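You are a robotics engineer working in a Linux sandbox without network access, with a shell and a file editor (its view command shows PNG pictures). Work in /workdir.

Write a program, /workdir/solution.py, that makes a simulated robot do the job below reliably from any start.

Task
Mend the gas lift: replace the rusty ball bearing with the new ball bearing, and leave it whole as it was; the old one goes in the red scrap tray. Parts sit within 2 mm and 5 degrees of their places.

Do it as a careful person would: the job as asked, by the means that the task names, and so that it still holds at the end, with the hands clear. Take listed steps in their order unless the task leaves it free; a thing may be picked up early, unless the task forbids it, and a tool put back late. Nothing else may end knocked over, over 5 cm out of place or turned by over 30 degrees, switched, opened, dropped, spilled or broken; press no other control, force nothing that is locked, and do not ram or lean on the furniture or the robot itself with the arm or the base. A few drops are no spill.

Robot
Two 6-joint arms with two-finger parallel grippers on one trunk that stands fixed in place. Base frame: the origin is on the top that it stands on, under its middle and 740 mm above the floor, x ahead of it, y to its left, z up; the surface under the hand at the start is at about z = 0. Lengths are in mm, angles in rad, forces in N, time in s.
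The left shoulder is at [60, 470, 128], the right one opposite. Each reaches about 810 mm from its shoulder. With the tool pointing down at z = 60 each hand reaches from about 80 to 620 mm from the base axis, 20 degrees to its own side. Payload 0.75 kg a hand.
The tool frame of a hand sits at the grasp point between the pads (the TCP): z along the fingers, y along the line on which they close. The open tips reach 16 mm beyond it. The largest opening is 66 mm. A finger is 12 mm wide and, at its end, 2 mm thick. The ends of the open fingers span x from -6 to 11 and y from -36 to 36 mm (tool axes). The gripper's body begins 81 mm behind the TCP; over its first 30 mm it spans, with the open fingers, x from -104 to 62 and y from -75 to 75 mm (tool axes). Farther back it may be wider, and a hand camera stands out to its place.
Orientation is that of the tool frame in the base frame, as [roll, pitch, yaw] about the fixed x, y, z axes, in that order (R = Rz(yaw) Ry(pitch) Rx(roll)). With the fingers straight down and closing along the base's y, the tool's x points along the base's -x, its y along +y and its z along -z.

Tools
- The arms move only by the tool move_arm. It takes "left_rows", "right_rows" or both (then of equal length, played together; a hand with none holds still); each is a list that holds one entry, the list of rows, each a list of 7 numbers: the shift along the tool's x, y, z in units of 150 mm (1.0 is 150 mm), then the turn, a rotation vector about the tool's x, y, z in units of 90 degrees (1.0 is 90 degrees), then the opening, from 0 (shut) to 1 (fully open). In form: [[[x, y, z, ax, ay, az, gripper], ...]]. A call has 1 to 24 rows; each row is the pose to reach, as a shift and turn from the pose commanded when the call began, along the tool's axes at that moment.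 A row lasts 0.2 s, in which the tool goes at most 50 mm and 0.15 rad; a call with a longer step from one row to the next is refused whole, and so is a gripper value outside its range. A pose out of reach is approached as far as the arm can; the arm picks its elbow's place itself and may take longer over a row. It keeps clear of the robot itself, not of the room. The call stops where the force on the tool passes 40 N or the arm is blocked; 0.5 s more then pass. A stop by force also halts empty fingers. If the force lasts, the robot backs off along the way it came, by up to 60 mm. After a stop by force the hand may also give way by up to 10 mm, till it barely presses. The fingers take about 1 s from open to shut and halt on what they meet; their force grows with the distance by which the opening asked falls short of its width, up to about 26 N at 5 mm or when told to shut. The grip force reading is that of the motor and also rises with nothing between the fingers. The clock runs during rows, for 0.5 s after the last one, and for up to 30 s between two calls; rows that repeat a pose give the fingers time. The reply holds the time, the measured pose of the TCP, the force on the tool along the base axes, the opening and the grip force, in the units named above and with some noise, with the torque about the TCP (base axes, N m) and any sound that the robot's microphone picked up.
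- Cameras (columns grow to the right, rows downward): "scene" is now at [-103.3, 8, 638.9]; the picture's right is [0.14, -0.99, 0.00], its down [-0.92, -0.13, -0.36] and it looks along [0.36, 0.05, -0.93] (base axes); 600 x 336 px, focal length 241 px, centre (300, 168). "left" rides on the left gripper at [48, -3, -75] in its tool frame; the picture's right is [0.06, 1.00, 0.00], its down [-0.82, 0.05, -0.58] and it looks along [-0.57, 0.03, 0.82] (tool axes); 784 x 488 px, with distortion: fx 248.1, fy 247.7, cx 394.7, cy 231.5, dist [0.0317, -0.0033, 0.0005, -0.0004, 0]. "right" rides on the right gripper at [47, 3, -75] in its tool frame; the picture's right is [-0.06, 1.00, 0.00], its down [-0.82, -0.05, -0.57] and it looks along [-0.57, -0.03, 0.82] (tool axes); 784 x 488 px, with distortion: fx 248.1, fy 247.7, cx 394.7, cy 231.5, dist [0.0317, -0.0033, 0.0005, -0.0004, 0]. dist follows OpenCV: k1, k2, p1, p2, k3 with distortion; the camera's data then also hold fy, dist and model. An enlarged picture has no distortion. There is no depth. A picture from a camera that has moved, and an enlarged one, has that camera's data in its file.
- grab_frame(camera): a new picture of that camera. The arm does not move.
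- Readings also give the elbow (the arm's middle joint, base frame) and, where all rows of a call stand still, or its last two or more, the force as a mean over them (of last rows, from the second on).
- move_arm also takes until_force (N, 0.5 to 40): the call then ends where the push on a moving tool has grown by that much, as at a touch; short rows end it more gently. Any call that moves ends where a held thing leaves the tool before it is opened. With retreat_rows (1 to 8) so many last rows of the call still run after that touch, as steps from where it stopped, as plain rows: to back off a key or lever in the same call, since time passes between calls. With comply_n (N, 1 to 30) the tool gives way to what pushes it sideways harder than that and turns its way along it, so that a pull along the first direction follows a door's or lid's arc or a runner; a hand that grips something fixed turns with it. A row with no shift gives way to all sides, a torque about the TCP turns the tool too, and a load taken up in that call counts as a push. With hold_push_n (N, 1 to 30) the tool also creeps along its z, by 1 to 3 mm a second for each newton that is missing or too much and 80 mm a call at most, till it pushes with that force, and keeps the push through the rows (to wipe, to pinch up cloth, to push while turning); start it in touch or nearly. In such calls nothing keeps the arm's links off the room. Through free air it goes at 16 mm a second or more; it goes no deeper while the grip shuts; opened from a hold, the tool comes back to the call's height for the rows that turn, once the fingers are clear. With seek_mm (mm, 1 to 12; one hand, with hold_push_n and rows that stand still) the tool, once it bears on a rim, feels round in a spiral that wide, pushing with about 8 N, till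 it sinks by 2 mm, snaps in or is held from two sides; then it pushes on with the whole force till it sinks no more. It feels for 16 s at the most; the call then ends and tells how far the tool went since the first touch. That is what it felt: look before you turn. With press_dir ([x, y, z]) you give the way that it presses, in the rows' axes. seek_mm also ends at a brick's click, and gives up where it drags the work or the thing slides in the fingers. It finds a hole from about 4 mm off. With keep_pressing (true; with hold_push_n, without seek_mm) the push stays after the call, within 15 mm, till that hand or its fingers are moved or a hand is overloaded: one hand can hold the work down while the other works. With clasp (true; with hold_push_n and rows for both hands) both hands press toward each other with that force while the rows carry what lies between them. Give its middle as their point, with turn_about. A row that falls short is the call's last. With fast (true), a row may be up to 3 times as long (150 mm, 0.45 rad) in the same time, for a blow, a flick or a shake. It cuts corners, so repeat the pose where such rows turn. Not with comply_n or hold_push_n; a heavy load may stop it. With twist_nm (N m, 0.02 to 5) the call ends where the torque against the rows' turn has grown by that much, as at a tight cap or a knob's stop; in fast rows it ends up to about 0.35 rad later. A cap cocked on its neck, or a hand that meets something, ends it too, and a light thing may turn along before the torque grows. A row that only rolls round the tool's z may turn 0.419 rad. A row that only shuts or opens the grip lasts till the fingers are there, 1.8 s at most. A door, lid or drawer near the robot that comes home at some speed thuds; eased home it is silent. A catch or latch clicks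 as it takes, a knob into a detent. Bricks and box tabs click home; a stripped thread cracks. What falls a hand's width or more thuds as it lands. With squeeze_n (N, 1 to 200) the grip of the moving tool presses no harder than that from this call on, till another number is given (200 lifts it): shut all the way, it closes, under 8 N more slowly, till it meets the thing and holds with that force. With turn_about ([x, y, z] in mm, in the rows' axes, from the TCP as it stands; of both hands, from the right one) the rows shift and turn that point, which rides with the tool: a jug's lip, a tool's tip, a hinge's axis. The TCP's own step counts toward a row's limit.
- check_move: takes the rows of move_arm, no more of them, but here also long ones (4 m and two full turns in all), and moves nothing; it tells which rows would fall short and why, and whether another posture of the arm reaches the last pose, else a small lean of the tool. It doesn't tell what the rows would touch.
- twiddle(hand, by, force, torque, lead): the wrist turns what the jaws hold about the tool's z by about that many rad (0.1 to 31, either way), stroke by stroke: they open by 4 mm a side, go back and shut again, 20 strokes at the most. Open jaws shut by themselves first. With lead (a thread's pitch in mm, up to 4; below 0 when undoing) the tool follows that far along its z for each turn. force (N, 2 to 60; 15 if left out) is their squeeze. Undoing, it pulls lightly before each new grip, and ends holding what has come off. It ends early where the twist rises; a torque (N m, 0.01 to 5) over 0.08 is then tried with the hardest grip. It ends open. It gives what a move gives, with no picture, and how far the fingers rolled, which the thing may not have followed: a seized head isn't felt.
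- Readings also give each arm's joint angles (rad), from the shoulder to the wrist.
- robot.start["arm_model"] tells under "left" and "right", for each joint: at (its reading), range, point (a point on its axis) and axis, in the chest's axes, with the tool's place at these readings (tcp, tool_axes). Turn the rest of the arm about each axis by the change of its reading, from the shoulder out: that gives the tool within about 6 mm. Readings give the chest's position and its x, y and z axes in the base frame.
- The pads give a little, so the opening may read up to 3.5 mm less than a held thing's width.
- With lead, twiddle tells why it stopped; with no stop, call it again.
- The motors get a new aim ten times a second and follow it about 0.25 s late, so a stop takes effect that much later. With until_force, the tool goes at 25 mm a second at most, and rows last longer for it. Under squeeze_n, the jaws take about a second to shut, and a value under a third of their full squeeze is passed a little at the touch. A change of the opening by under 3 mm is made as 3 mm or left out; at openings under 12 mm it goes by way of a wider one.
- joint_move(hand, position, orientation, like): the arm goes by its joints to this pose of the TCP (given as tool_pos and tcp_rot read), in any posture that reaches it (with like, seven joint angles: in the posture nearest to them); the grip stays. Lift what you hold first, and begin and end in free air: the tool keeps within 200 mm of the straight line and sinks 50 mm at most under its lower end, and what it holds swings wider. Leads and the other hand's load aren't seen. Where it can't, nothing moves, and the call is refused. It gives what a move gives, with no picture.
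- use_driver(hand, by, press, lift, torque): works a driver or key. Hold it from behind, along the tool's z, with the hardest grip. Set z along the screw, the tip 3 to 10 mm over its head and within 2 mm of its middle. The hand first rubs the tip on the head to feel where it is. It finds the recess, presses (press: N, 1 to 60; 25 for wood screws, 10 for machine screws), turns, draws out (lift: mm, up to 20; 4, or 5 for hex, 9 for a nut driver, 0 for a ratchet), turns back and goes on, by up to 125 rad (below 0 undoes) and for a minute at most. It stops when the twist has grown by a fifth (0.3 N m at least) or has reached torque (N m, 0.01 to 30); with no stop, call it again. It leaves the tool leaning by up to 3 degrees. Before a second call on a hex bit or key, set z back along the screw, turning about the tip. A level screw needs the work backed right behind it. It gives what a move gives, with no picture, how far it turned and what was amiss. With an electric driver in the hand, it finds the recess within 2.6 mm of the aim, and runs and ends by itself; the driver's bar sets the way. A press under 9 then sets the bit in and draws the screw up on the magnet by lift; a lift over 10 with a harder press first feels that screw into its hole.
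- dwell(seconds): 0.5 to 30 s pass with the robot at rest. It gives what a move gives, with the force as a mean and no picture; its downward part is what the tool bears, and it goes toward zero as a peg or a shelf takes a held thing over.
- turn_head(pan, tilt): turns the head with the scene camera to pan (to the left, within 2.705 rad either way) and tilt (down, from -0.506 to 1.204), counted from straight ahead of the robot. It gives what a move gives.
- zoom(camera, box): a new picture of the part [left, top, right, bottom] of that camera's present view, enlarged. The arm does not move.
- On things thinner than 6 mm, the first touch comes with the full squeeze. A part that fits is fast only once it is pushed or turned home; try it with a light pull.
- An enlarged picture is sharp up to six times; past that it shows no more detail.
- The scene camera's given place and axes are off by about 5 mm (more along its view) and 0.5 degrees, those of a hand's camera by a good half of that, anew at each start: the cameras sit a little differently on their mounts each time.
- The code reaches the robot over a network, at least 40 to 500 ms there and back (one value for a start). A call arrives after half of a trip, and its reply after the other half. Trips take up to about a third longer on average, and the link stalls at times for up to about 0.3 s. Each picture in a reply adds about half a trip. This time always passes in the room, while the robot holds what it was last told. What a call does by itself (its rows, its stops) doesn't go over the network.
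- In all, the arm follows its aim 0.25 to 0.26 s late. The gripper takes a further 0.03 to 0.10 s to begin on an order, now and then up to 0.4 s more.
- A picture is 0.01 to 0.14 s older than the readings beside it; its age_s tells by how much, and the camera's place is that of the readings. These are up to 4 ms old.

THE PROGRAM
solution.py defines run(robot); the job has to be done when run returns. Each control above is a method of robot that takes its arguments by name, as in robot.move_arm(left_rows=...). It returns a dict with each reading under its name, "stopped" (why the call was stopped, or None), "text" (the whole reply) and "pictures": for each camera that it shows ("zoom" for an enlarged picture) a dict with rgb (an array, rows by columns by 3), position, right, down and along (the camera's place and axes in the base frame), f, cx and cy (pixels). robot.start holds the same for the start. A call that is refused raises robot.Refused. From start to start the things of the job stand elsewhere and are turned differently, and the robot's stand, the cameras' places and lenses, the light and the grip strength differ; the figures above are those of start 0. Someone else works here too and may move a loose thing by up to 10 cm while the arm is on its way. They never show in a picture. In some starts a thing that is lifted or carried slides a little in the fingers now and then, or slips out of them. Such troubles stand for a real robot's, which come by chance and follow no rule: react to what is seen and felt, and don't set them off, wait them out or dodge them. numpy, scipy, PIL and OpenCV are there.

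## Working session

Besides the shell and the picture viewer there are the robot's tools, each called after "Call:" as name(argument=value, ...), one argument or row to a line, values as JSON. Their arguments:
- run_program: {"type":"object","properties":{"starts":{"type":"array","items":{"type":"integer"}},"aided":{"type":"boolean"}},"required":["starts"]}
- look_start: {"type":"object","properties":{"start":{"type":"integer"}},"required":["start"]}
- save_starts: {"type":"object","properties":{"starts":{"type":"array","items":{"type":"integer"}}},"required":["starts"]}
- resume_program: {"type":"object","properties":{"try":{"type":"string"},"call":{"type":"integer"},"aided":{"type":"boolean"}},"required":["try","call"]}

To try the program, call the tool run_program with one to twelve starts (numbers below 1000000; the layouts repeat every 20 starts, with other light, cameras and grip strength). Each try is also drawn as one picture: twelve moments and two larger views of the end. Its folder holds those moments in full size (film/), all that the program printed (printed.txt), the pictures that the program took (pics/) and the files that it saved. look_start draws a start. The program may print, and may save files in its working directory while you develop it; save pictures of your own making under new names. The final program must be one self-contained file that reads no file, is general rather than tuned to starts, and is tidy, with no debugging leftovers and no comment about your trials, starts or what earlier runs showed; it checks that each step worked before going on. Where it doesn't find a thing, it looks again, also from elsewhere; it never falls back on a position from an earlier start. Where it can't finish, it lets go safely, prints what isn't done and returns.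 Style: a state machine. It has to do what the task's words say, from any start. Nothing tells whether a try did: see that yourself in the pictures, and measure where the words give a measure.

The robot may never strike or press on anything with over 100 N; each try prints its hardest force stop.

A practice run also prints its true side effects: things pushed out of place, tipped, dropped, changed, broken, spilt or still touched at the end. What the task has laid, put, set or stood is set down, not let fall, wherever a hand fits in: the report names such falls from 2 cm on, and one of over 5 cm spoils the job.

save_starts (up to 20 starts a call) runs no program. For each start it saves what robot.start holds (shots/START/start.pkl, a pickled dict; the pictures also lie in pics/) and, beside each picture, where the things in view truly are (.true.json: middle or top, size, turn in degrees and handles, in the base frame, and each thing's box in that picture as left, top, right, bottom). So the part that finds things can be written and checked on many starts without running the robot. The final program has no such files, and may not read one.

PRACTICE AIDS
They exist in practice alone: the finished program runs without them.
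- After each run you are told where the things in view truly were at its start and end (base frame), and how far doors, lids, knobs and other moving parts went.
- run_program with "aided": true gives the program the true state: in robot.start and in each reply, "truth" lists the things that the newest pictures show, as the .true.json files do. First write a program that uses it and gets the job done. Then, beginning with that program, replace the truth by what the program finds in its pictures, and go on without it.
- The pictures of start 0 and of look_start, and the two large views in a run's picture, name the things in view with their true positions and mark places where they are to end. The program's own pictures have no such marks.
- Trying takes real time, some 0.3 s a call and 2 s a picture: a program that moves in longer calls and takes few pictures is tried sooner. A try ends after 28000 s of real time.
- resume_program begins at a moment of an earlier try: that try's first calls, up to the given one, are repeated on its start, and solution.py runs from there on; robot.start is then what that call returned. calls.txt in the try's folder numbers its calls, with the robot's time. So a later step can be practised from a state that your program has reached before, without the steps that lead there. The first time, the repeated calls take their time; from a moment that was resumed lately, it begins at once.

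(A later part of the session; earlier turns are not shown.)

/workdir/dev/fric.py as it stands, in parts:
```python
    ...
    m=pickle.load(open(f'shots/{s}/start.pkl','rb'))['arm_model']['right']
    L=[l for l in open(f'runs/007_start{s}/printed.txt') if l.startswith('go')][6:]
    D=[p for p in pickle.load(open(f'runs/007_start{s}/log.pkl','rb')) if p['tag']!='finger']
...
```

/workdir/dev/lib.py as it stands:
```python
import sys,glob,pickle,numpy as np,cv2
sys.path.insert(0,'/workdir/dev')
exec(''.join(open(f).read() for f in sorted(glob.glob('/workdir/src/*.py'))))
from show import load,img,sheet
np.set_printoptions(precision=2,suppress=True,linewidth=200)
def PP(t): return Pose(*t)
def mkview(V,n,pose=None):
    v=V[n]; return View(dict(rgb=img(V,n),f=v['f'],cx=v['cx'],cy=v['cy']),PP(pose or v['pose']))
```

```bash
cd /workdir && cat src/d_hand.py src/f_plan.py
```

```text
# ---------------------------------------------------------------- the hands

FULL_OPENING = 66.0
TIP_Z, TIP_X = 15.4, (-0.9, 9.2)   # the fingertip's edge in the tool frame
PAD_X = 3.5                        # the middle of a pad
WRIST, ARM_REACH = 200.0, 572.0    # tool to wrist, and shoulder to wrist with some to spare
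LINK, CROOK = 302.0, 0.2           # the arm's links, and the angle by which its elbow sticks out
REST = np.array([240.0, 0, 180])   # where a hand waits, from its shoulder
TRUNK = 140.0                      # the distance from the base axis that a travelling tool keeps

# For each joint: how far friction holds it back, and how exactly it comes to rest. The arm's
# weight adds to the shoulder's friction, and makes it droop, with each mm of the tool's reach.
STICTION = np.radians([0.28, 0.0, 0.48, 0.1, 0.14, 0.2])
SCATTER = np.radians([0.13, 0.13, 0.13, 0.13, 0.13, 0.2])
RUB = np.radians([0, 0.0017, 0, 0, 0, 0])
DROOP = np.radians([0, 0.0034, 0, 0, 0, 0])


class Trouble(Exception):
    """A step did not work."""


class Dropped(Trouble):
    """The part has left the fingers."""


class Misplaced(Trouble):
    """A fixture is not where it was."""


def finger(side, opening):
    """Corners of a finger in the tool frame: five along its outline, then its root."""
    corners = np.array([[11.8, 9.2, 0.4], [TIP_X[1], 1.6, TIP_Z], [TIP_X[1], 0, TIP_Z],
                        [TIP_X[0], 0, TIP_Z], [-10, 2.5, -9.6],
                        [-19, 5, -35], [19, 30, -35], [19, 0, -35]])
    corners[:, 1] = side * (corners[:, 1] + opening / 2)
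    return corners


def finger_shape(opening):
    edges = []
    for side in (-1, 1):
        corners = finger(side, opening)
        for k in (0, 2, 3):
            inward = corners[5:].mean(0) - corners[k] if k != 2 else [0, side, 0]
            edges.append(segment(corners[k], corners[k + 1], inward, DARK, 10, slack=0.2))
    return np.vstack(edges)


def gripper(opening):
    """Points all over the fingers, the gripper's body and the wrist, in the tool frame."""
    profile = np.array([[-81, -25, 25, 42], [-35, -19, 19, 30], [0.4, -6.4, 11.8, 9.2],
                        [TIP_Z, *TIP_X, 1.6]])
    points = []
    for z in TIP_Z - np.array([0, 3, 7, 12, 18, 26, 36, 50, 70]):
        low, high, thickness = (np.interp(z, profile[:, 0], column) for column in profile.T[1:])
        points += [[x, side * (opening / 2 + y), z] for x in np.linspace(low, high, 4)
                   for y in (0, thickness) for side in (-1, 1)]
    body = lattice((83, 75, 15), (20.75, 18.75, 15)) + [-21, 0, -96]
    return np.vstack([points, body, *(hoop(45, z) for z in (-140, -180, -220))])


class Hand:
    """One arm with its gripper and camera.

    The arm's readings are a little wrong. Its camera measures by how much, against the
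    fixture at hand: a lean of the tool and an offset. pose and aim have both put right.
    """

    def __init__(self, robot, name, kit):
        self.robot, self.name, self.kit = robot, name, kit
        self.other = None               # the other hand, which rests while this one works
        self.resting = True
        self.model = robot.start["arm_model"][name]
        self.shoulder = np.add(robot.start["chest position"], self.model["point"][1])
        self.wall = -np.inf             # the y of the wall behind the elbow
        self.bend = np.eye(3)           # the lean, in the frame of the wrist before its roll
        self.offset = np.zeros(3)
        self.offsets = {}               # by fixture
        self.read(robot.start)
        self.command = self.reading
        self.guessed = False            # whether the command is only guessed, as after a stop
        self.sag = np.zeros(6)          # how far each joint trails, friction and droop aside
        self.grip = FULL_OPENING        # the opening last commanded
        self.heard = ""                 # the replies to its moves, with their sounds
        self.lens = View(robot.start["pictures"][name])
        self.mount = self.reading.inverse() * self.lens.pose
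        self.mount_error = np.zeros(3)
        self.white = np.zeros(3, np.float32)
        self.calibrated = False
        self.held, self.hold = None, None   # the part in the fingers, and its pose in the tool

    def read(self, reply):
        rotation = Rotation.from_euler("xyz", reply[self.name + "_tcp_rot"]).as_matrix()
        self.reading = Pose(rotation, reply[self.name + "_tool_pos"])
        self.angles = np.array(reply[self.name + "_joint angles"])
        self.opening = reply[self.name + "_opening"]
        self.roll = turn(self.angles[-1] * UP)

    @property
    def lean(self):
        return Pose(self.roll.T @ self.bend @ self.roll)

    @property
    def pose(self):
        return (self.reading * self.lean).shifted(self.offset)

    @property
    def aim(self):
        return (self.command * self.lean).shifted(self.offset)

    def uncorrected(self, pose):
        return pose.shifted(-self.offset) * self.lean.inverse()

    # ---- seeing

    def look(self, points):
        """An enlarged picture of these points."""
        self.lens.pose = self.pose * self.mount.shifted(self.mount_error)
        box = self.lens.box_round(points, self.lens.size[1] / 6)
        picture = self.robot.zoom(camera=self.name, box=box)["pictures"]["zoom"]
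        self.reading = camera_pose(picture) * self.mount.inverse()
        return View(picture, self.pose * self.mount.shifted(self.mount_error), self.white)

    def mask(self, view, held=True):
        """Hide what the fingers, and the part in them, cover."""
        for side in (-1, 1):
            view.hide(self.pose(finger(side, self.opening)))
        if held and self.held:
            view.hide((self.pose * self.hold)(self.held.hull()), 6)
        return view

    def calibrate(self):
        """Find the camera's true place from the fingertips, and its colour cast."""
        tips = np.vstack([finger(side, self.opening + 10)[:5] for side in (-1, 1)])
        view = self.look(self.pose(tips))
        guesses = [self.pose * Pose(p=shift) for shift in lattice((0, 5, 5), 5)]
        seen, share = best_fit([view], lambda eye: finger_shape(self.opening), guesses,
                               [1e-4] * 3 + [5] * 3, [8, 4, 2, 1])
        if share < 0.75:
            return False
        self.mount_error -= self.pose.inverse()(seen.p)
        background = view.log[self.mask(view).hidden == 0]
        grey = background[np.argsort(norm(chroma(background + self.white)))[:len(background) // 2]]
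        self.white += np.median(grey - grey[:, 1:2], 0)
        self.calibrated = True
        return True

    def refer_to(self, fixture):
        self.offset = self.offsets.get(fixture, self.offset)

    def align(self, fixture, seen, views):
        """Correct the lean and the offset so that a fixture shows where it stands."""
        correction = fixture.pose * seen.inverse()
        true = correction * self.pose
        self.bend = self.roll @ turn(turn_of(self.reading.R.T @ true.R)) @ self.roll.T
        self.offset = self.offsets[fixture] = true.p - self.reading.p
        for view in views:
            view.pose = correction * view.pose

    # ---- reach and room

    def facing(self, point, tilt=0.0, heading=0.0):
        """The tool pointing down, its camera looking away from the shoulder; or turned from that.

        heading turns it about the vertical, and tilt swings the fingers the way it looks.
        """
        return (turn(UP * (bearing(point - self.shoulder) + heading)) @ turn([0, -tilt, 0])
                @ np.diag([-1.0, 1.0, -1.0]))

    def spans(self, pose):
        """Whether the arm can take a pose with its wrist bent and its elbow clear of the wall."""
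        wrist = pose(-WRIST * UP) - self.shoulder
        if norm(wrist) > ARM_REACH:
            return False
        outward = unit(wrist * [1, 1, 0])
        slope, fold = np.arctan2(wrist[2], wrist @ outward), np.arccos(norm(wrist) / (2 * LINK))
        elbow = self.shoulder + LINK * np.cos(slope + fold + CROOK) * outward
        under_forearm = np.sin(slope - fold) * outward - np.cos(slope - fold) * UP
        bulk = abs(outward) @ [62, 10, 0]
        return elbow[1] - bulk > self.wall + 15 and pose.axis @ under_forearm > 0.2

    def eased(self, pose):
        """The pose, tilted to or from the shoulder as little as the arm needs."""
        across = np.cross(unit((pose.p - self.shoulder) * [1, 1, 0]), UP)
        tilted = (Pose(turn(tilt * across) @ pose.R, pose.p)
                  for tilt in sorted(np.arange(-12, 18) * 0.05, key=abs))
        return next(filter(self.spans, tilted), pose)

    def over(self, point, heading=0.0, tilt=0.0):
        return self.eased(Pose(self.facing(point, tilt, heading), point))

    def unwound(self, pose):
        """The pose to pass through on the way to or from one that twists the wrist far."""
        plain = self.over(pose.p)
        return plain if norm(pose.way_to(plain)[3:]) > 1.3 else pose

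    def reaches(self, poses):
        if not all(self.spans(pose) for pose in poses):
            return False
        self.other.rest()
        rows = self.rows([self.unwound(poses[0]), *poses])
        return "fall short" not in self.robot.check_move(**rows)["text"]

    def cramped(self, pose, part):
        """How far the gripper has to rise from a pose in which it is open round a part."""
        points = gripper(min(2 * part.radius + part.play, FULL_OPENING))
        back, points = TIP_Z - points[:, 2], pose(points)
        ground = self.kit.ground(points, 1.5 + 0.1 * back, part)
        return (ground + 0.8 + 0.07 * back - points[:, 2]).max()

    def cleared(self, pose, margin):
        """The pose, raised till the hand and its load are well above all within a margin."""
        points = gripper(max(self.opening, self.grip))
        if self.held:
            points = np.vstack([points, self.hold(self.held.hull())])
        points = pose(points)
        rise = (self.kit.ground(points, margin) + 22 - points[:, 2]).max()
        return pose.shifted(max(rise, 0) * UP)

    def jacobian(self):
        """The tool's shift and turn for a small turn of each joint."""
        chain, axes, pivots = Pose(), [], []
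        for axis, pivot, angle in zip(np.array(self.model["axis"]), self.model["point"],
                                      self.angles - self.model["at"]):
            if axis.any():
                axes.append(chain.R @ axis)
                pivots.append(chain(pivot))
                chain = chain * Pose(turn(angle * axis), pivot - turn(angle * axis) @ pivot)
        return np.c_[np.cross(axes, chain(self.model["tcp"]) - pivots), axes].T

    # ---- moving

    def rows(self, poses):
        steps = [self.command.inverse() * self.uncorrected(pose) for pose in poses]
        rows = [[*step.p / 150, *turn_of(step.R) / (np.pi / 2), self.grip / FULL_OPENING]
                for step in steps]
        return {self.name + "_rows": [np.array(rows).tolist()]}

    def play(self, poses, pace=30.0, **options):
        """Command the tool through these poses, at pace mm a row; True unless it stopped."""
        path = between([self.aim, *poses], pace, 0.12)
        return all(self.send(path[first:first + 24], options) for first in range(0, len(path), 24))

    def send(self, path, options):
        before, commands = self.angles, [self.uncorrected(pose) for pose in path]
        reply = self.robot.move_arm(**self.rows(path), **options)
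        self.read(reply)
        self.heard += reply["text"]
        stopped = reply["stopped"] or ""
        self.guessed |= bool(stopped)
        if "line" in stopped:
            nearest = min(commands, key=lambda pose: norm(pose.p - self.reading.p))
            self.command = Pose(nearest.R, [*nearest.p[:2], self.reading.p[2] + 2])
        elif stopped:
            self.command = self.reading
        else:
            self.command = commands[-1]
            self.learn_sag((self.angles - before)[np.any(self.model["axis"], 1)])
        if self.held and ("left the tool" in stopped or self.opening < 2 * self.held.radius - 6):
            raise Dropped(f"the {self.held.name} slipped out of the fingers")
        return not stopped

    def learn_sag(self, turned):
        jacobian, weigh = self.jacobian(), np.diag([1, 1, 1, WRIST, WRIST, WRIST])
        way = self.reading.way_to(self.command)
        lag = np.linalg.lstsq(weigh @ jacobian, weigh @ way, rcond=0.03)[0] - DROOP * jacobian[2]
        stiction = STICTION + RUB * abs(jacobian[2])
        slid = self.sag + 0.6 * (lag - stiction * np.sign(turned) - self.sag)
        self.sag = np.clip(np.where(abs(turned) > SCATTER, slid, self.sag),
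                           lag - stiction - SCATTER, lag + stiction + SCATTER)

    def set_opening(self, opening):
        self.grip = min(opening, FULL_OPENING)
        for _ in range(3):
            before = self.opening
            self.play([self.aim])
            if abs(self.opening - self.grip) < 2 or (self.grip == 0 and self.opening < before - 2):
                return

    def go_by_joints(self, command, like):
        """Take an absolute command, in the posture nearest to these joint angles."""
        orientation = Rotation.from_matrix(command.R).as_euler("xyz")
        self.read(self.robot.joint_move(hand=self.name, position=command.p.tolist(),
                                        orientation=orientation.tolist(), like=list(like)))
        self.command, self.guessed = command, False

    def rest(self):
        if not self.resting:
            self.grip = FULL_OPENING
            self.travel(self.over(self.shoulder + REST))
            self.resting = True

    def travel(self, goal):
        """Go to a pose through free air: up, over all that stands in the way, and down."""
        self.other.rest()
        self.resting, start = False, self.aim
        if norm(start.way_to(goal)[3:]) < 0.3 and norm((goal.p - start.p)[:2]) < 12:
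            route = [Pose(start.R, [*start.p[:2], max(start.p[2], goal.p[2])])]
        else:
            route = self.route(start, goal)
        if not self.play(route + [goal], pace=35):
            raise Trouble(f"the {self.name} arm was stopped on its way")
        if norm(goal.p - self.pose.p) > 35:
            self.command = self.reading
            self.rise(max(REST[2] + self.shoulder[2] - self.pose.p[2], 0))
            self.go_by_joints(self.over(self.shoulder + REST), self.model["at"])
            raise Trouble(f"the {self.name} arm fell short")
        if self.guessed:
            self.go_by_joints(self.command, self.angles.tolist())

    def route(self, start, goal):
        stations = [start, self.unwound(start), self.unwound(goal), goal]
        route = [start] + between(stations, 25, 0.2, least=0)
        ends = [min(norm(pose.p[:2]), TRUNK) for pose in (start, goal)]
        for k, pose in enumerate(route):
            gone, left = norm((pose.p - start.p)[:2]), norm((pose.p - goal.p)[:2])
            berth = min(TRUNK, ends[0] + 0.8 * gone, ends[1] + 0.8 * left)
            outward = max(berth - norm(pose.p[:2]), 0) * unit(pose.p * [1, 1, 0])
            route[k] = self.cleared(self.eased(self.cleared(pose.shifted(outward), 40)), 40)
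        heights, steps = np.array([pose.p[2] for pose in route]), np.arange(len(route))
        return [Pose(pose.R, [*pose.p[:2], (heights - 25 * abs(steps - k)).max()])
                for k, pose in enumerate(route)]

    def commands(self, goal, point):
        """Two commands for a straight move: one takes up the joints' friction, one arrives.

        A joint that moves comes to rest a little at random, so only those joints move that
        bring the given point of the tool nearer. None if no joint does.
        """
        pose, jacobian = self.pose, self.jacobian()
        lever = np.eye(6)
        lever[:3, 3:] = np.cross(pose.R @ point, np.eye(3))
        weigh = np.diag([1, 1, 0.6, 65, 65, 20]) @ lever
        way = pose.way_to(goal)
        options = []
        for chosen in product((0, 1), repeat=6):
            effect = weigh @ jacobian * chosen
            turns = np.linalg.lstsq(effect, weigh @ way, rcond=1e-6)[0] * chosen
            cost = norm(weigh @ way - effect @ turns) ** 2 + ((effect * SCATTER) ** 2).sum()
            options.append((cost + (15 * turns[3]) ** 2, turns))   # spare the forearm's roll
        turns = min(options, key=lambda option: option[0])[1]
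        if not turns.any():
            return None
        sag = self.sag + DROOP * jacobian[2]
        friction = (STICTION + RUB * abs(jacobian[2])) * np.sign(turns)
        return (pose.moved(jacobian @ (sag + 0.7 * friction)),
                goal.moved(jacobian @ (sag + friction + turns) - way))

    def steer(self, goal, point=np.zeros(3), tolerance=0.6, tries=8, pace=15):
        """Bring a point of the tool, and its orientation, exactly to a pose near by."""
        idle = 0
        for _ in range(tries):
            before = self.pose
            miss = goal(point) - before(point)
            tilt = norm(before.way_to(goal)[3:5])
            there = max(norm(miss[:2]), 0.7 * abs(miss[2]), 50 * tilt) < tolerance
            commands = None if there else self.commands(goal, point)
            if commands is None:
                return
            free = self.play(commands, pace)
            idle += norm(miss) > 4 and norm(self.pose(point) - before(point)) < 1.5
            if idle > 1 or not free:
                raise Trouble(f"the {self.name} hand met something")

    def rise(self, height):
        self.steer(self.pose.shifted(height * UP), tries=1)

    def press(self, goal, point, force):
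        """Move down towards a pose till the tool meets this force; True if it did."""
        if self.guessed:
            end = self.aim.shifted((goal.p[2] - self.pose.p[2] - 5) * UP)
        else:
            ready, end = self.commands(goal, point) or (self.aim, goal)
            self.play([ready])
        return not self.play([end], pace=4, until_force=force)


# ---------------------------------------------------------------- planning a move

HOVER = 45.0                         # the gap under the hand, or under its load, for a first look
PLAIN_TILTS = np.radians([-12, 34])  # of the tool, at which its camera sees a fixture well
ALL_TILTS = np.radians([-42, 72])
MOST_SITES = 40                      # of one kind that are considered
MOST_CHECKS = 5                      # of the robot's reach, for one way of holding a part
GRASP_TILTS = np.radians(np.arange(-40, 51, 5))


def tilt_of(pose):
    """By how much a tool's fingers are swung the way that its camera looks."""
    return np.arctan2(-pose.R[2, 0], -pose.R[2, 2])


def wrapped(angle):
    return (angle + np.pi) % (2 * np.pi) - np.pi


@dataclass
class Move:
    hand: Hand
    source: Site
    tool: Pose     # takes the part from the source
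    target: Site


class Planner:
    """Chooses grasps, and sites to put parts on, that are clear and within reach."""

    def __init__(self, kit, head, hands):
        self.kit, self.head, self.hands = kit, head, hands
        self.taken = []   # places that turned out not to be free

    def nearest_first(self, point):
        return sorted(self.hands, key=lambda hand: norm(point - hand.shoulder))

    def plan(self, part):
        """The Move for a part: to where it belongs, else to where it can wait; or None."""
        goal, hands = self.kit.goal(part), self.nearest_first(part.site.pose.p)
        hands = hands[:1] if part.site.on_rod else hands
        options = [(hand, [goal]) for hand in hands if goal and hand is self.finisher(part)]
        options += [(hand, sites) for hand in hands for sites in self.parking(hand, part) if sites]
        for hand, sites in options:
            for tool in self.grasps(hand, part):
                site = self.site_for(hand, part, tool.inverse() * part.site.pose, sites)
                if site:
                    return Move(hand, part.site, tool, site)
        return None

    def finisher(self, part):
        """The hand that puts a part where it finally belongs."""
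        fixture = self.kit.tray if part is self.kit.rusty else self.kit.stand
        return self.nearest_first(fixture.pose.p)[0]

    def grasps(self, hand, part):
        """A clear pose of the tool for each way of holding a part, the most natural first."""
        site, axis = part.site, part.site.pose.axis
        along = bearing(axis) - bearing(site.pose.p - hand.shoulder)
        if norm(axis[:2]) < 1e-3:
            turns = [(heading, site.lean / 2) for heading in np.radians(np.arange(-165, 166, 15))]
        else:
            turns = [(wrapped(along), site.lean), (wrapped(along + np.pi), -site.lean)]
        depth = part.depth if site.on_rod else min(part.depth, part.height)
        anchor = -depth / 2 * UP
        if site.lean > UPRIGHT:
            anchor = part.foot * (0.38 if axis[2] > -0.5 else 0.62)
        options = [(max(1.3 * abs(tilt), abs(tilt + righting)) + 0.3 * abs(heading) - 0.01 * tilt,
                    heading, tilt, righting)
                   for (heading, righting), tilt in product(turns, GRASP_TILTS)
                   if abs(heading) < 2.9]
        tries = Counter()
        for _, heading, tilt, righting in sorted(options):
            R = hand.facing(site.pose.p, tilt, heading)
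            pad = [PAD_X + part.is_ring * np.clip(7 * np.sin(tilt), -2, 3), 0, TIP_Z - depth / 2]
            tool = Pose(R, site.pose(anchor) - R @ pad)
            hover = tool.shifted(max(self.threading(part, site) + 12, HOVER + depth) * UP)
            if tries[tilt, righting] >= MOST_CHECKS or not all(map(hand.spans, (hover, tool))):
                continue
            rise = max(hand.cramped(tool, part), 0)
            if rise < 1.2 + depth / 4:
                tries[tilt, righting] += 1
                if hand.reaches([hover, tool]):
                    tries[tilt, righting] = MOST_CHECKS
                    yield tool.shifted(rise * UP)

    def parking(self, hand, part):
        """Lists of free sites where a part can wait: on the board, on the table, and lying."""
        kit = self.kit
        points = kit.board.pose(lattice((65, 65, 0), 5) + kit.board.floor * UP)
        room = sum(kit.ground(points, part.radius + gap, part) <= kit.board.floor + 3
                   for gap in (18, 22, 26, 30))
        free = (room > 0) & (kit.ground(points, part.radius + 80, part) < 100)
        free &= (norm(points) > 125) & self.untaken(points) & (part is not kit.column)
        reach = np.maximum(*(norm(points - one.shoulder) for one in (hand, self.finisher(part))))
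        on_board = points[free][np.argsort((reach - 20 * room)[free])]

        points = hand.shoulder * [1, 1, 0] + lattice((440, 440, 0), 20)
        reach = norm((points - hand.shoulder)[:, :2])
        points = points[(reach > 210) & (reach < 450) & (norm(points) > 150) & (points[:, 0] > 0)]
        points = points[(kit.ground(points, part.radius + 45, part) == 0) & self.untaken(points)
                        & (kit.board.distance(points) > 110) & self.head.bare(points, 40)]
        points = points[np.argsort(norm(points - kit.stand.pose.p))]
        roomy = points[(kit.ground(points, 160, part) < 40) & (not part.is_ring)]
        return ([Site(part.resting(UP, point), kit.board) for point in on_board[:MOST_SITES]],
                [Site(part.resting(UP, point)) for point in points[:MOST_SITES]],
                [Site(part.resting(unit((point - hand.shoulder) * [1, 1, 0]), point))
                 for point in roomy[:MOST_SITES]])

    def untaken(self, points):
        return np.all([norm((points - place)[:, :2]) > 50 for place in self.taken], 0)

    def placing_pose(self, hand, hold, site):
        """The tool's pose that puts a part, held so, on a site."""
        R = hand.facing(site.pose.p)
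        R = swing(R @ hold.axis, site.pose.axis) @ R
        return Pose(R, site.pose.p - R @ hold.p)

    def site_for(self, hand, part, hold, sites):
        """The first of these sites on which a hand can put a part, held so; or None."""
        checks = 0
        for site in sites:
            tool = self.placing_pose(hand, hold, site)
            low, high = PLAIN_TILTS if site.fixture else ALL_TILTS
            hover = tool.shifted((self.threading(part, site) + HOVER) * UP)
            if (low < tilt_of(tool) < high and hand.spans(hover) and hand.spans(tool)
                    and hand.cramped(tool, part) < 4 and checks < MOST_CHECKS):
                if hand.reaches([hover, tool]):
                    return site
                checks += 1
        return None

    @staticmethod
    def threading(part, site):
        """How far a part slides down the rod to a site."""
        return ROD_TOP - part.seat if site.on_rod else 0

    def viewing_pose(self, hand, part, site):
        """A pose from which a hand sees a part well, and one end of a lying one."""
        point = site.pose(part.middle)
        point[2] = site.pose(part.hull())[:, 2].max() + HOVER + TIP_Z
        heading, tilt, away = 0.0, 0.0, point - hand.shoulder
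        if not part.is_ring and abs(site.pose.axis[2]) < 0.8:
            along = site.pose.axis * [1, 1, 0] * np.sign(site.pose.axis[:2] @ away[:2])
            point -= along * part.height / 2
            heading, tilt = wrapped(bearing(along) - bearing(point - hand.shoulder)), 0.25
        point[:2] *= max(1, (TRUNK - 15) / norm(point[:2]))
        return hand.cleared(hand.over(point, heading, tilt), 15)
```

```bash
cd /workdir && cat src/a_geometry.py src/c_things.py
```

```text
"""Mend the gas lift: take it apart, exchange the ball bearing and put it together again.

The head camera finds the stand, the board and the tray. The hand cameras then fit the
known outlines of these fixtures and of the round parts, which corrects the arms' own,
slightly wrong, readings. A state machine moves one part at a time, checks every grasp
and every placing, and searches for a part that has been moved or dropped.
Lengths are in mm, angles in rad.
"""
from collections import Counter
from dataclasses import dataclass
from enum import Enum, auto
from itertools import product

import cv2
import numpy as np
from scipy.ndimage import gaussian_filter1d
from scipy.spatial.transform import Rotation


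# ---------------------------------------------------------------- geometry

UP = np.array([0.0, 0.0, 1.0])


def norm(vector):
    return np.linalg.norm(vector, axis=-1)


def unit(vector):
    return vector / np.linalg.norm(vector, axis=-1, keepdims=True)


def turn(vector):
    """The rotation matrix of a rotation vector."""
    return Rotation.from_rotvec(vector).as_matrix()


def turn_of(matrix):
    """The rotation vector of a rotation matrix."""
    return Rotation.from_matrix(matrix).as_rotvec()


def angle_between(a, b):
    return np.arctan2(norm(np.cross(a, b)), a @ b)


def swing(a, b):
    """The shortest rotation that takes direction a to direction b."""
    axis = np.cross(a, b)
    return turn(angle_between(a, b) * (unit(axis) if norm(axis) > 1e-9 else np.eye(3)[0]))


def bearing(vector):
    """The direction of a vector as seen from above."""
    return np.arctan2(vector[1], vector[0])


class Pose:
    """A rigid transform; calling it maps points."""

    def __init__(self, R=np.eye(3), p=(0, 0, 0)):
        self.R = np.array(R, float)
        self.p = np.array(p, float)

    def __mul__(self, other):
        return Pose(self.R @ other.R, self(other.p))

    def __call__(self, points):
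        return np.asarray(points, float) @ self.R.T + self.p

    @property
    def axis(self):
        return self.R[:, 2]

    def inverse(self):
        return Pose(self.R.T, -self.R.T @ self.p)

    def shifted(self, shift):
        return Pose(self.R, self.p + shift)

    def way_to(self, other):
        """The shift and the turn, about its own origin, that take this pose to another."""
        return np.r_[other.p - self.p, turn_of(other.R @ self.R.T)]

    def moved(self, way):
        return Pose(turn(way[3:]) @ self.R, self.p + way[:3])


def between(poses, shift, angle, least=1):
    """The way from the first of these poses through the others, in steps no longer than so."""
    path = []
    for start, end in zip(poses, poses[1:]):
        way = start.way_to(end)
        count = max(int(np.ceil(max(norm(way[:3]) / shift, norm(way[3:]) / angle) - 1e-6)), least)
        path += [start.moved(way * k / count) for k in range(1, count + 1)]
    return path


def hoop(radius, z, count=16):
    angles = np.arange(count) * 2 * np.pi / count
    return np.c_[radius * np.cos(angles), radius * np.sin(angles), np.full(count, z)]


def lattice(spans, step):
    """The points of a grid that reaches so far from the origin along each axis."""
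    ticks = [np.arange(-round(span / pitch), round(span / pitch) + 1) * pitch
             for span, pitch in zip(spans, np.broadcast_to(step, 3))]
    return np.stack(np.meshgrid(*ticks), -1).reshape(-1, 3)


# ---------------------------------------------------------------- the things of the job

ROD_RADIUS, ROD_TOP, ROD_BEVEL = 5.0, 158.0, 1.5
STAND_STEPS = [(28, 35), (14, 118), (ROD_RADIUS, ROD_TOP)]   # radius and top of each
PEG_STEPS = [(10, 22), (4, 28)]
PEGS = np.array([[-50, 50, 0], [50, 50, 0], [50, -50, 0], [-50, -50, 0]])
EASEL_HALF, EASEL_SLOPE, EASEL_TOP = 250.0, 1.3, 300.0
UPRIGHT = np.radians(7)   # a part that leans less than this counts as upright


@dataclass(eq=False)
class Fixture:
    """A box-shaped thing against which places are measured."""
    name: str
    half: tuple
    floor: float          # the height at which a thing lies on it
    edge_heights: tuple   # the heights of the edges on its near and on its far side
    tone: np.ndarray
    pose: Pose = None

    def corners(self, margin=0.0):
        signs = np.array([[1, 1], [1, -1], [-1, -1], [-1, 1]])
        return np.c_[signs * np.add(self.half, margin), np.full(4, self.edge_heights[1])]

    def shape(self, eye):
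        return slab(self.half, *self.edge_heights, eye, self.tone)

    def distance(self, points):
        """How far points lie outside it, seen from above; negative inside."""
        beyond = abs(self.pose.inverse()(points)[..., :2]) - self.half
        return norm(np.maximum(beyond, 0)) + np.minimum(beyond.max(-1), 0)

    def nearest_alike(self, pose):
        """Of the turns of a pose in which it looks the same, the nearest to its known one."""
        period = np.pi / 2 if self.half[0] == self.half[1] else np.pi
        known = self.pose.R if self.pose else np.eye(3)
        turns = np.round(turn_of(pose.R @ known.T)[2] / period)
        return Pose(turn(-turns * period * UP) @ pose.R, pose.p)


@dataclass
class Site:
    """Where and how a part lies, or is to lie."""
    pose: Pose
    fixture: Fixture = None   # None on the open table
    on_rod: bool = False

    @property
    def lean(self):
        return angle_between(self.pose.axis, UP)

    def is_near(self, other):
        return (norm(self.pose.p - other.pose.p) < 7
                and angle_between(self.pose.axis, other.pose.axis) < UPRIGHT)


@dataclass(eq=False)
class Part:
    """A round part. Its frame sits in the middle of its top, with z along its axis."""
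    name: str
    radius: float
    height: float
    bevel: float        # of its outer edge
    bores: tuple        # the radius of the hole in its top and of that in its underside
    seat: float         # the height of its foot on the rod
    depth: float        # how far below its top the fingertips take it
    colour: tuple       # its chroma under white light
    balls: float = 0    # how far a bearing's balls stand out of its cage
    play: float = 14    # how much wider than the part the fingers open
    black: bool = False
    site: Site = None   # None while it is held or lost
    fallen: bool = False

    @property
    def is_ring(self):
        return self.height < self.radius

    @property
    def foot(self):
        return -self.height * UP

    @property
    def middle(self):
        return self.foot / 2

    def hull(self, margin=0.0):
        radius = self.radius + margin
        return np.vstack([hoop(radius, margin), hoop(radius, -self.height - margin)])

    def resting(self, axis, point):
        """Its pose with this axis on a floor, with its middle over a point of that floor."""
        pose = Pose(swing(UP, axis))
        shift = [*pose(self.middle)[:2], pose(self.hull())[:, 2].min()]
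        return pose.shifted(point - shift)

    def axes(self):
        """The directions that its axis may have when it has come to rest."""
        if self.is_ring:
            return [UP] + [axis for lean in np.radians([15, 30, 45])
                           for axis in hoop(np.sin(lean), np.cos(lean), 10)]
        return [UP, -UP] + [axis for lean in np.radians([72, 90, 108])
                            for axis in hoop(np.sin(lean), np.cos(lean), 24)]

    def body(self):
        """The radius of its side, and the heights between which that lies."""
        return self.radius, self.balls + self.bevel / 2 - self.height, -self.balls - self.bevel

    def shape(self, eye, rod=0.0):
        """Its edges as they show from the eye, with a rod standing so far out of it."""
        _, low, high = self.body()
        edges = [circle(self.radius, high, count=64), circle(self.radius, low)]
        if self.bevel:
            edges.append(circle(self.radius - self.bevel, 0, count=16))
        if not self.is_ring:
            edges.append(flanks(self.radius, low, high, eye, int(self.height / 12) + 6))
        edges = [unhidden(np.vstack(edges), eye, [self.body()])]
        mouth = 0.6 if self.bevel else 0
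        if self.bores[0] and eye[2] > 0:
            edges.append(circle(self.bores[0], -self.balls - mouth, count=24))
            edges.append(circle(self.bores[0] + mouth, -self.balls, count=24))
        if eye[2] < -self.height:
            edges.append(circle(self.bores[1], -self.height))
        edges = np.vstack(edges)
        return unhidden(edges, eye, [(ROD_RADIUS, low, rod)]) if rod > 0 else edges

    def is_like(self, log):
        """Whether these colours could be the part's."""
        tolerance = 0.4 if self.black else 0.14 + 0.35 * norm(self.colour)
        return norm(chroma(log) - self.colour) < tolerance

    def skin(self):
        """Points that show its colour, clear of a bearing's balls."""
        if self.is_ring:
            radii = self.bores[0] + 0.7, self.radius - self.bevel - 0.7
            return np.vstack([hoop(radius, -self.balls) for radius in radii])
        return np.vstack([hoop(0.8 * self.radius, share * self.foot[2]) for share in (0, 0.5, 1)])

    def recognise(self, view, poses, shifts, spread, rod=0.0):
        """Try it in these poses at these shifts; returns the pose found and its score.

        The first pose is the likely one, and may be adjusted by the spread only.
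        """
        def shape(eye):
            return self.shape(eye, rod)

        step = np.sort(norm(shifts - shifts[0]))[1]
        guesses = []
        for pose in poses:
            scores = match(view, shape, pose, shifts, 0.6 * step)
            scores -= 0.04 * norm(shifts) / norm(shifts).max()
            for _ in range(1 if guesses[2:] else 3):
                best = shifts[scores.argmax()]
                guesses.append((scores.max(), pose.shifted(best)))
                scores[norm(shifts - best) < 2 + step] = -1
        results = [(fit([view], shape, pose, spread, [2 * step, 0.6, 0.3])[0], 0.01 * rank)
                   for rank, (_, pose) in enumerate(guesses[:3])]
        for _, pose in sorted(guesses[3:], key=lambda guess: -guess[0])[:4]:
            reaches = [3 * step, 2 * step, step, 0.6, 0.3]
            results.append((fit([view], shape, pose, [0.2] * 3 + [4] * 3, reaches)[0], 0.05))
        return max(((pose, self.score(view, pose, shape) - doubt) for pose, doubt in results),
                   key=lambda result: result[1])

    def score(self, view, pose, shape):
        log, hidden = view.sample(view.project(pose(self.skin()))[None])
        if hidden.all() or not self.is_like(np.median(log[~hidden], 0)):
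            return 0.0
        return match(view, shape, pose, np.zeros((1, 3)), 0.3)[0]

    def spots(self, view, middle, half):
        """Places on the table, the likeliest first, where the picture may show it."""
        step = self.radius / 8
        level = 6 + min(self.height, self.radius)
        log, hidden, grid = view.plan(middle + level * UP, half, step)
        dark = log[..., 1] < np.percentile(log[..., 1], 75) - 0.7
        like = self.is_like(log) & ~hidden
        if norm(self.colour) < 0.15:
            like &= dark == self.black
        inner, outer = (cv2.GaussianBlur(like.astype(np.float32), (0, 0), size) for size in (4, 12))
        scores = inner - outer
        if self.is_ring and (inner > 0.2).any():
            scores[inner > 0.2] += match(view, self.shape, Pose(p=middle + level * UP),
                                         grid[inner > 0.2] - middle - level * UP, 0.6 * step)
        peaks = (scores > 0.2) & (scores == cv2.dilate(scores, np.ones((21, 21))))
        return grid[peaks][np.argsort(-scores[peaks])] * [1, 1, 0]


class Kit:
    """The fixtures and the parts, with what is known of their places."""

    def __init__(self):
        self.stand = Fixture("stand", (70, 70), 14, (0, 13.7), GREEN)
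        self.board = Fixture("board", (90, 90), 12, (12, 12), WOOD)
        self.tray = Fixture("scrap tray", (75, 60), 4, (0, 35), RED)
        self.fixtures = [self.stand, self.board, self.tray]
        self.easel = None   # the middle of the front edge of the leaflet's easel
        self.cap = Part("retaining cap", 11.05, 18, 1.5, (0, 5), 147, 13, (0.8, -0.55))
        self.brass = Part("brass washer", 17, 5, 0.3, (5.45, 5.45), 141, 5, (0.24, -0.7), play=8)
        self.column = Part("column", 23.85, 105.5, 1.8, (5.6, 18), 35.3, 24, (0, 0), black=True)
        self.bright = Part("bright washer", 13.5, 5, 0.3, (5.45, 5.45), 132, 6.5, (0, 0.03))
        self.rusty = Part("rusty bearing", 12.5, 9, 0, (6, 6), 123, 9, (0.4, -0.22), 1.25)
        self.new = Part("new bearing", 12.5, 9, 0, (6, 6), 123, 9, (-0.4, 0.35), 1.25)
        self.dark = Part("dark washer", 11.5, 5, 0.3, (5.45, 5.45), 118, 5, (0, 0), black=True)
        self.wanted = [self.dark, self.new, self.bright, self.column, self.brass, self.cap]
        self.parts = [self.dark, self.rusty, *self.wanted[1:]]

    # ---- what is to be done

    def stack(self):
        """The parts on the rod, from below."""
        return [part for part in self.parts if part.site and part.site.on_rod]

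    def is_scrapped(self):
        site = self.rusty.site
        return site is not None and self.tray.distance(site.pose.p) < 0

    def goal(self, part):
        """The site where the part belongs by now; None if it has to wait."""
        if part is self.rusty:
            return Site(part.resting(UP, self.tray.pose(self.tray.floor * UP)), self.tray)
        below = [other for other in self.stack() if other is not part]
        return self.rod_site(part) if below == self.wanted[:self.wanted.index(part)] else None

    def next_part(self):
        """The part to move next; None when the job is done."""
        stack = self.stack()
        fallen = [part for part in self.parts if part.fallen and part not in stack[:-1]]
        if fallen:
            return fallen[0]
        if stack != self.wanted[:len(stack)]:
            return stack[-1]
        if not self.is_scrapped():
            return self.rusty
        return self.wanted[len(stack)] if stack != self.wanted else None

    # ---- sites and obstacles

    def rod_site(self, part, foot=None):
        top = (foot or part.seat) + part.height
        return Site(self.stand.pose.shifted(top * UP), self.stand, on_rod=True)

    def loose_site(self, part, pose, exact=False):
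        """The site of a part that was seen in this pose, exact in height or not, off the rod."""
        middle, hull = pose(part.middle), pose(part.hull())
        floors, lowest = self.ground(np.linspace(middle, hull, 4), 1, part).ravel(), hull[:, 2].min()
        floor = floors[abs(floors - lowest).argmin()]
        if exact and lowest > floor + 3.5:   # it lies on another part
            floor = lowest
        level = abs(pose.axis[2]) > np.cos(UPRIGHT)
        axis = np.sign(pose.axis[2]) * UP if level else pose.axis
        fixture = min(self.fixtures, key=lambda fixture: fixture.distance(middle))
        return Site(part.resting(axis, np.r_[middle[:2], floor]),
                    fixture if fixture.distance(middle) < 30 else None)

    def ground(self, points, margin=0.0, but=None):
        """The height of the tallest thing within a margin of each point, but for one part."""
        posts = [(self.stand.pose.p, *step) for step in STAND_STEPS]
        posts += [(peg, *step) for peg in self.board.pose(PEGS) for step in PEG_STEPS]
        for part in self.parts:
            if part.site and part is not but:
                top = part.site.pose(part.hull())[:, 2].max()
                spine = part.site.pose(np.linspace(0, part.foot, 5 if part.site.lean else 1))
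                posts += [(place, part.radius, top) for place in spine]
        heights = [top * (norm((points - place)[..., :2]) < radius + margin)
                   for place, radius, top in posts]
        heights += [fixture.floor * (fixture.distance(points) < margin)
                    for fixture in self.fixtures]
        wall = abs(self.tray.distance(points) + 1.5) < margin + 1.5
        x, y, _ = np.moveaxis(self.easel.inverse()(points), -1, 0)
        ramp = np.clip(EASEL_SLOPE * (x + margin), 0, EASEL_TOP) * (abs(y) < EASEL_HALF + margin)
        return np.max([*heights, wall * self.tray.edge_heights[1], ramp], 0)

    def stand_shape(self, eye):
        """The stand with the rims of the parts on it and what shows of the rod."""
        stack = self.stack()
        cylinders = [(part.radius, part.seat, part.seat + part.height + part.body()[2])
                     for part in stack]
        edges = [self.stand.shape(eye)]
        edges += [circle(radius, top, slack=0.5) for radius, _, top in cylinders[-3:]]
        if self.cap not in stack:
            face = stack[-1].seat + stack[-1].height
            edges.append(circle(ROD_RADIUS, ROD_TOP - ROD_BEVEL, count=24))
            edges.append(circle(ROD_RADIUS - ROD_BEVEL, ROD_TOP, count=16))
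            edges.append(flanks(ROD_RADIUS, face, ROD_TOP - ROD_BEVEL, eye, 8))
        cylinders += [(ROD_RADIUS, 96, ROD_TOP - ROD_BEVEL), (14, 0, 96)]
        return unhidden(np.vstack(edges), eye, cylinders)
```

```bash
cd /workdir && ls; ls -d tries/* 2>/dev/null | tail -30 | tr '\n' ' '; cat dev/sum.py; cat dev/debug.py | head -80
```

```text
build.sh
dev
m.png
m1.png
m2.png
m3.png
pics
runs
shots
solution.py
src
start0
import sys,re,glob,numpy as np
def vec(t): return [np.array(x.split(),float) for x in re.findall(r'\[([-\d\. e+]+)\]',t)]
for d in sorted(glob.glob(f'/workdir/runs/{sys.argv[1]}*'),key=lambda d:int(d.split('start')[1])):
    out=[];st='';gap=None
    for l in open(d+'/log.txt'):
        l=re.sub(' +',' ',l.rstrip()) if l.startswith('  ') else '!'+l.rstrip()
        if l.startswith('!=='):
            if gap and abs(float(gap.split()[1])+3*('retain' in st))>4.2: out.append(f"{st}{gap}")
            gap=None; w=l.split(); st=f"{w[1]}/{w[2][:6]}@{w[-1]}"; continue
        if l.startswith(' fit#'):
            sh=float(re.search(r'share (\S+)',l)[1]); v=vec(l.split('moved')[1]); s=f"{st} {l[4:].split(' at ')[0].replace('share ','')}"
            if ' P:' in l:
                hold=st.startswith(('lift','set_down','line_up'))
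                if st.startswith('search'): continue
                if sh<.55 or (hold and (np.linalg.norm(v[0])>2 or np.linalg.norm(v[1])>4)) or (st.startswith('grasp') and np.linalg.norm(v[0])>3): out.append(s+(' col '+l.split(' col ')[1] if sh<=0 else ''))
            elif 'survey' not in st and (sh<.65 or np.linalg.norm(v[0])>(3 if 'stand_shape' in l else 35)): out.append(s)
        elif l.startswith(' miss'):
            if np.linalg.norm(vec(l)[0][:2])>2 and l.split()[-1] not in'12': out.append(f"{st}{l}")
        elif l.startswith(' gap'): gap=l
        elif l.startswith(' PLAN'):
            w=l.split()
            if abs(float(w[3]))>33 or abs(float(w[5]))>20 or len(re.findall('lean 0',l))<2: out.append(f"{st}{l}")
        elif l.startswith(' TRUTH') and st.startswith('search'): out.append(f"{st}{l}")
        elif 'heard' in l and not re.search('heard: (pop|click|snap)$',l): out.append(f"{st} {l.split()[0]} {l[l.index('heard'):]}")
        elif l.startswith('!') and len(l)>1 and 'Traceback' not in l and 'Done' not in l: out.append(f"{st} {l[1:].replace('<run_path>.','')[:150]}")
    n=int(sys.argv[2]) if len(sys.argv)>2 else 14
    print('##',d.split('/')[-1],st,len(out)); print(''.join('  '+o+'\n' for o in out[:n]),end='')

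# ================= development logging =================
import pickle as _pk, time as _tm, traceback as _tb
np.set_printoptions(precision=2,suppress=True,linewidth=200)
_L=[]; _V=[]; _ctx={'job':None,'truth':None,'quiet':0}
def _pp(P): return (P.R,P.p) if P is not None else None
_vinit=View.__init__
def _vi(self,picture,pose=None,white=0.0):
    _vinit(self,picture,pose,white); self.n=len(_V)
    j=_ctx['job']; h=j.hand if j else None
    _V.append(dict(jpg=cv2.imencode('.png',picture['rgb'])[1],f=picture['f'],cx=picture['cx'],cy=picture['cy'],pose=_pp(self.pose),truth=_ctx['truth'],
        tool=_pp(h.pose) if h else None,opening=h.opening if h else None,held=h.held.name if h and h.held else None,hold=_pp(h.hold) if h else None,
        white=np.array(white),hand=h.name if h else None,cam=_ctx.get('cam'),state=_ctx.get('state'),part=j.part.name if j and j.part else None,
        fixtures=[_pp(f.pose) for f in j.kit.fixtures]+[_pp(j.kit.easel)] if j else None,
        sites={p.name:(_pp(p.site.pose),p.site.on_rod) for p in j.kit.parts if p.site} if j else None))
View.__init__=_vi
def _log(views,shape,pose,out,share,name,reach,**k):
    ov=[]
    for v in views:
        E=shape(out.inverse()(v.pose.p)); m=measure(v,E,out,reach); ov.append((v.n,v.project(out(E[:,:3])),m['visible'],m['trust'],m['shift'],_pp(v.pose)))
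    _L.append(dict(name=name,ov=ov,pose0=_pp(pose),pose=_pp(out),share=share,state=_ctx.get('state'),**k))
    print('   fit#%d'%(len(_L)-1),name,[v.n for v in views],'share %.2f'%share,'moved',out.p-pose.p,np.degrees(turn_of(swing(pose.axis,out.axis)) if k else turn_of(out.R@pose.R.T)),'at',out.p,*(['lean %.0f'%np.degrees(angle_between(out.axis,UP)),'n',k['n'],'col',chroma(k['colour'])] if k else []))
def _name(shape): return getattr(getattr(shape,'__self__',None),'name',shape.__name__)
def _quiet(f,*a):
    _ctx['quiet']+=1
    try: return f(*a)
    finally: _ctx['quiet']-=1
_fit,_best,_rec=fit,best_fit,Part.recognise
def fit(views,shape,pose,spread,reaches):
    out,share=_fit(views,shape,pose,spread,reaches)
    if not _ctx['quiet']: _log(views,shape,pose,out,share,_name(shape),reaches[-1])
    return out,share
def best_fit(views,shape,poses,spread,reaches):
    out,share=_quiet(_best,views,shape,poses,spread,reaches)
    _log(views,shape,poses[len(poses)//2],out,share,_name(shape)+'*',reaches[-1]); return out,share
def _r(self,view,poses,shifts,spread,rod=0.0):
    out,score=_quiet(_rec,self,view,poses,shifts,spread,rod)
    c,h=view.sample(view.project(out(self.skin()))[None]); c=np.median(c[~h],0) if (~h).any() else np.zeros(3)
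    _log([view],lambda e:self.shape(e,rod),poses[0],out,score,'P:'+self.name.split()[0],0.5,n=len(poses),colour=c,args=([_pp(p) for p in poses],shifts.astype(np.float16),spread,rod),mask=cv2.imencode('.png',view.hidden.astype(np.uint8))[1]); return out,score
Part.recognise=_r
_plan=Planner.plan
def _p(self,part):
    t=_tm.process_time(); r=_plan(self,part)
    if r:
        h,T,s=r.hand,r.tool,r.target
        print('   PLAN',h.name,'tilt %.0f'%np.degrees(tilt_of(T)),'heading %.0f'%np.degrees(wrapped(bearing(np.cross(T.R[:,1],UP))-bearing(T.p-h.shoulder))),'from',part.site.pose.p,'lean %.0f'%np.degrees(part.site.lean),'to',s.pose.p,'lean %.0f'%np.degrees(s.lean),s.fixture and s.fixture.name,'cpu %.1f'%(_tm.process_time()-t))
    return r
Planner.plan=_p
_gap=Job.gap
def _g(self,site):
    g=_gap(self,site); print('   gap %.1f'%g,(self.hand.pose(self.in_tool(self.part.middle))-site.pose(self.part.middle))[:2]); return g
Job.gap=_g
_steer=Hand.steer
def _s(self,goal,point=np.zeros(3),**k):
    _steer(self,goal,point,**k); print('   miss',goal(point)-self.pose(point),k.get('tries',8))
Hand.steer=_s
_F=[]
_ls=Hand.learn_sag
def _l(self,turned):
    lag=np.linalg.lstsq(self.jacobian(),self.reading.way_to(self.command),rcond=1e-6)[0]
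    _F.append((self.name,self.guessed,self.held and self.held.name,_ctx.get('state'),self.angles.copy(),turned,lag,self.sag.copy(),self.jacobian())); _ls(self,turned)
Hand.learn_sag=_l
class _Robot:
    def __init__(s,r): s.r=r; s.start=r.start; s.Refused=r.Refused; s.n=0
    def __getattr__(s,k):
        def call(**kw):
            _ctx['cam']=kw.get('camera'); s.n+=1
            if _tm.time()-_ctx['t0']>_ctx.get('limit',1100): raise TimeoutError('dev limit')
            rep=getattr(s.r,k)(**kw)
            if 'truth' in rep and rep['pictures']: _ctx['truth']=rep['truth']
            if k=='check_move' and 'short' in rep['text']: print('  %d mv check'%s.n,rep['text'][:110])
            if k=='joint_move': print('  %d mv joint'%s.n,np.array(kw['position']),rep[kw['hand']+'_tool_pos'],rep['stopped'] or '')
            if k=='move_arm':
                n='left' if 'left_rows' in kw else 'right'; rows=kw[n+'_rows'][0]; snd=[l for l in rep['text'].split('\n') if 'sound' in l.lower() or 'heard' in l.lower()]
                print('  %d mv'%s.n,n[0],len(rows),np.array(rows[-1][:3])*150,{a:b for a,b in kw.items() if 'rows' not in a} or '','->',rep[n+'_tool_pos'],'F',rep[n+'_force'],'o',rep[n+'_opening'],(rep['stopped'] or '')[17:70],*snd)
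            return rep
        return call
def _wrap(name):
    f=getattr(Job,name)
    def g(self):
```

```bash
cd /workdir && sed -n 80,120p dev/debug.py; grep -H "^Trouble" runs/0{12,13,14,15,16,17,19,20,21}*/printed.txt 2>/dev/null | sed 's/runs\///; s/\/printed.txt//' | sort | uniq -c | head -40; cat dev/drop.py; cat dev/mock.py
```

```text
    def g(self):
        _ctx['job']=self; _ctx['state']=name
        print('==',name,self.part.name.split()[0] if self.part else '-', 'call',self.robot.n)
        out=f(self)
        if _ctx['truth'] and self.part and name in('inspect','search'):
            for t in _ctx['truth']:
                if self.part.name.split()[0] in t['name']: print('   TRUTH',t['name'],t['centre'],t['tilt'],t['foot_top_z'])
        return out
    setattr(Job,name,g)
try: _scenario()
except NameError: pass
for _st in State:
    if hasattr(Job,_st.name.lower()): _wrap(_st.name.lower())
_run=run
def run(robot):
    t=_ctx['t0']=_tm.time()
    import sys,io
    out=sys.stdout; log=open('log.txt','w')
    class Tee:
        def write(s,x): log.write(x); log.flush(); buf.append(x)
        def flush(s): pass
    buf=[]; sys.stdout=Tee()
    try: _run(_Robot(robot))
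    except Exception: print(_tb.format_exc())
    finally:
        sys.stdout=out
        _pk.dump((_L,_V),open('log.pkl','wb')); _pk.dump(_F,open('fric.pkl','wb'))
        print('\n'.join([l[:200] for l in ''.join(buf).split('\n') if l and not l.startswith(('  ','=='))][-6:]),'real %.0f s'%(_tm.time()-t))
      1 016_start0:Trouble in GIVE_UP: the right arm was stopped on its way real 115 s
      1 016_start0:Trouble in SEARCH: the column is nowhere to be seen
      2 016_start0:Trouble in SEARCH: the right arm was stopped on its way
      4 016_start4:Trouble in NEXT: there is no way to move the bright washer
      1 020_start0:Trouble in FINISH: the right arm was stopped on its way
      1 020_start15:Trouble in SET_DOWN: the column does not go down the rod
      1 021_start15:Trouble in APPROACH: the brass washer is not where it was
      2 021_start15:Trouble in GRASP: the left hand met something
      1 021_start15:Trouble in GRASP: the right hand met something

def _scenario():
    import pickle,json
    plan=json.load(open('/workdir/dev/drop.json')); carry=Job.carry; nxt=Job.next; st={}
    def setup(job):
        for k,v in plan.items():
            s=pickle.load(open(f'/workdir/shots/{int(k)%20}/start.pkl','rb'))
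            if np.allclose(s['right_tool_pos'],job.robot.start['right_tool_pos'],atol=3): st['todo']=list(v)
    def c(self):
        if 'todo' not in st: setup(self)
        for item in st['todo']:
            name,share=item
            if self.part.name.startswith(name):
                st['todo'].remove(item); h=self.hand; site=self.move.target
                route=h.route(h.aim,self.placing_pose(site,self.planner.threading(self.part,site)+HOVER))
                h.play(route[:max(1,int(share*len(route)))],pace=35); print('INJECT',name,h.pose.p)
                held,h.held=h.held,None; h.set_opening(h.opening+10); h.set_opening(0); h.held=held
                raise Dropped('injected')
        return carry(self)
    def n(self):
        if st.get('todo')==[] and all(p.site and not p.fallen for p in self.kit.parts): print('RECOVERED'); return State.END
        return nxt(self)
    Job.carry=c; Job.next=n
from lib import *
import time
class Mock:
    class Refused(Exception): pass
    def __init__(s,k):
        s.start=pickle.load(open(f'/workdir/shots/{k}/start.pkl','rb')); s.n=0
    def check_move(s,**k): s.n+=1; return {'text':'ok'}
    def turn_head(s,**k): pass
    def grab_frame(s,**k): return s.start
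    def zoom(s,camera,box): return {'pictures':{'zoom':s.start['pictures'][camera]}}
def setup(k):
    Hand.rest=lambda s:None
    r=Mock(k); j=Job(r); kit=j.kit
    j.head.overview(0,1)
    for f in kit.fixtures: f.pose=j.head.find_fixture(f)
    kit.easel=j.head.find_easel(kit.board); j.hands[0].wall=j.head.find_wall(j.hands[0].shoulder)
    for p in kit.parts: p.site=kit.rod_site(p)
    peg=min(kit.board.pose(PEGS),key=lambda p:p[0]-p[1])
    kit.new.site=Site(kit.new.resting(UP,peg+22*UP),kit.board)
    return r,j,kit
def desc(m):
    h,T,s=m.hand,m.tool,m.target
    return f"{h.name[0]}{np.degrees(tilt_of(T)):.0f}/{np.degrees(wrapped(bearing(np.cross(T.R[:,1],UP))-bearing(T.p-h.shoulder))):.0f}>{s.fixture.name[:2] if s.fixture else s.pose.p[:2].astype(int)}"
if __name__=='__main__':
  for k in range(20):
    r,j,kit=setup(k); out=[]; t=time.time()
    while (p:=kit.next_part()):
        m=j.planner.plan(p)
        if not m: out.append(p.name+' FAIL'); break
        out.append(p.name[:3]+':'+desc(m)); p.site=m.target
    print(k,' '.join(out).replace('/0>','>').replace('/-0>','>'),r.n,'%.1fs'%(time.time()-t))
```

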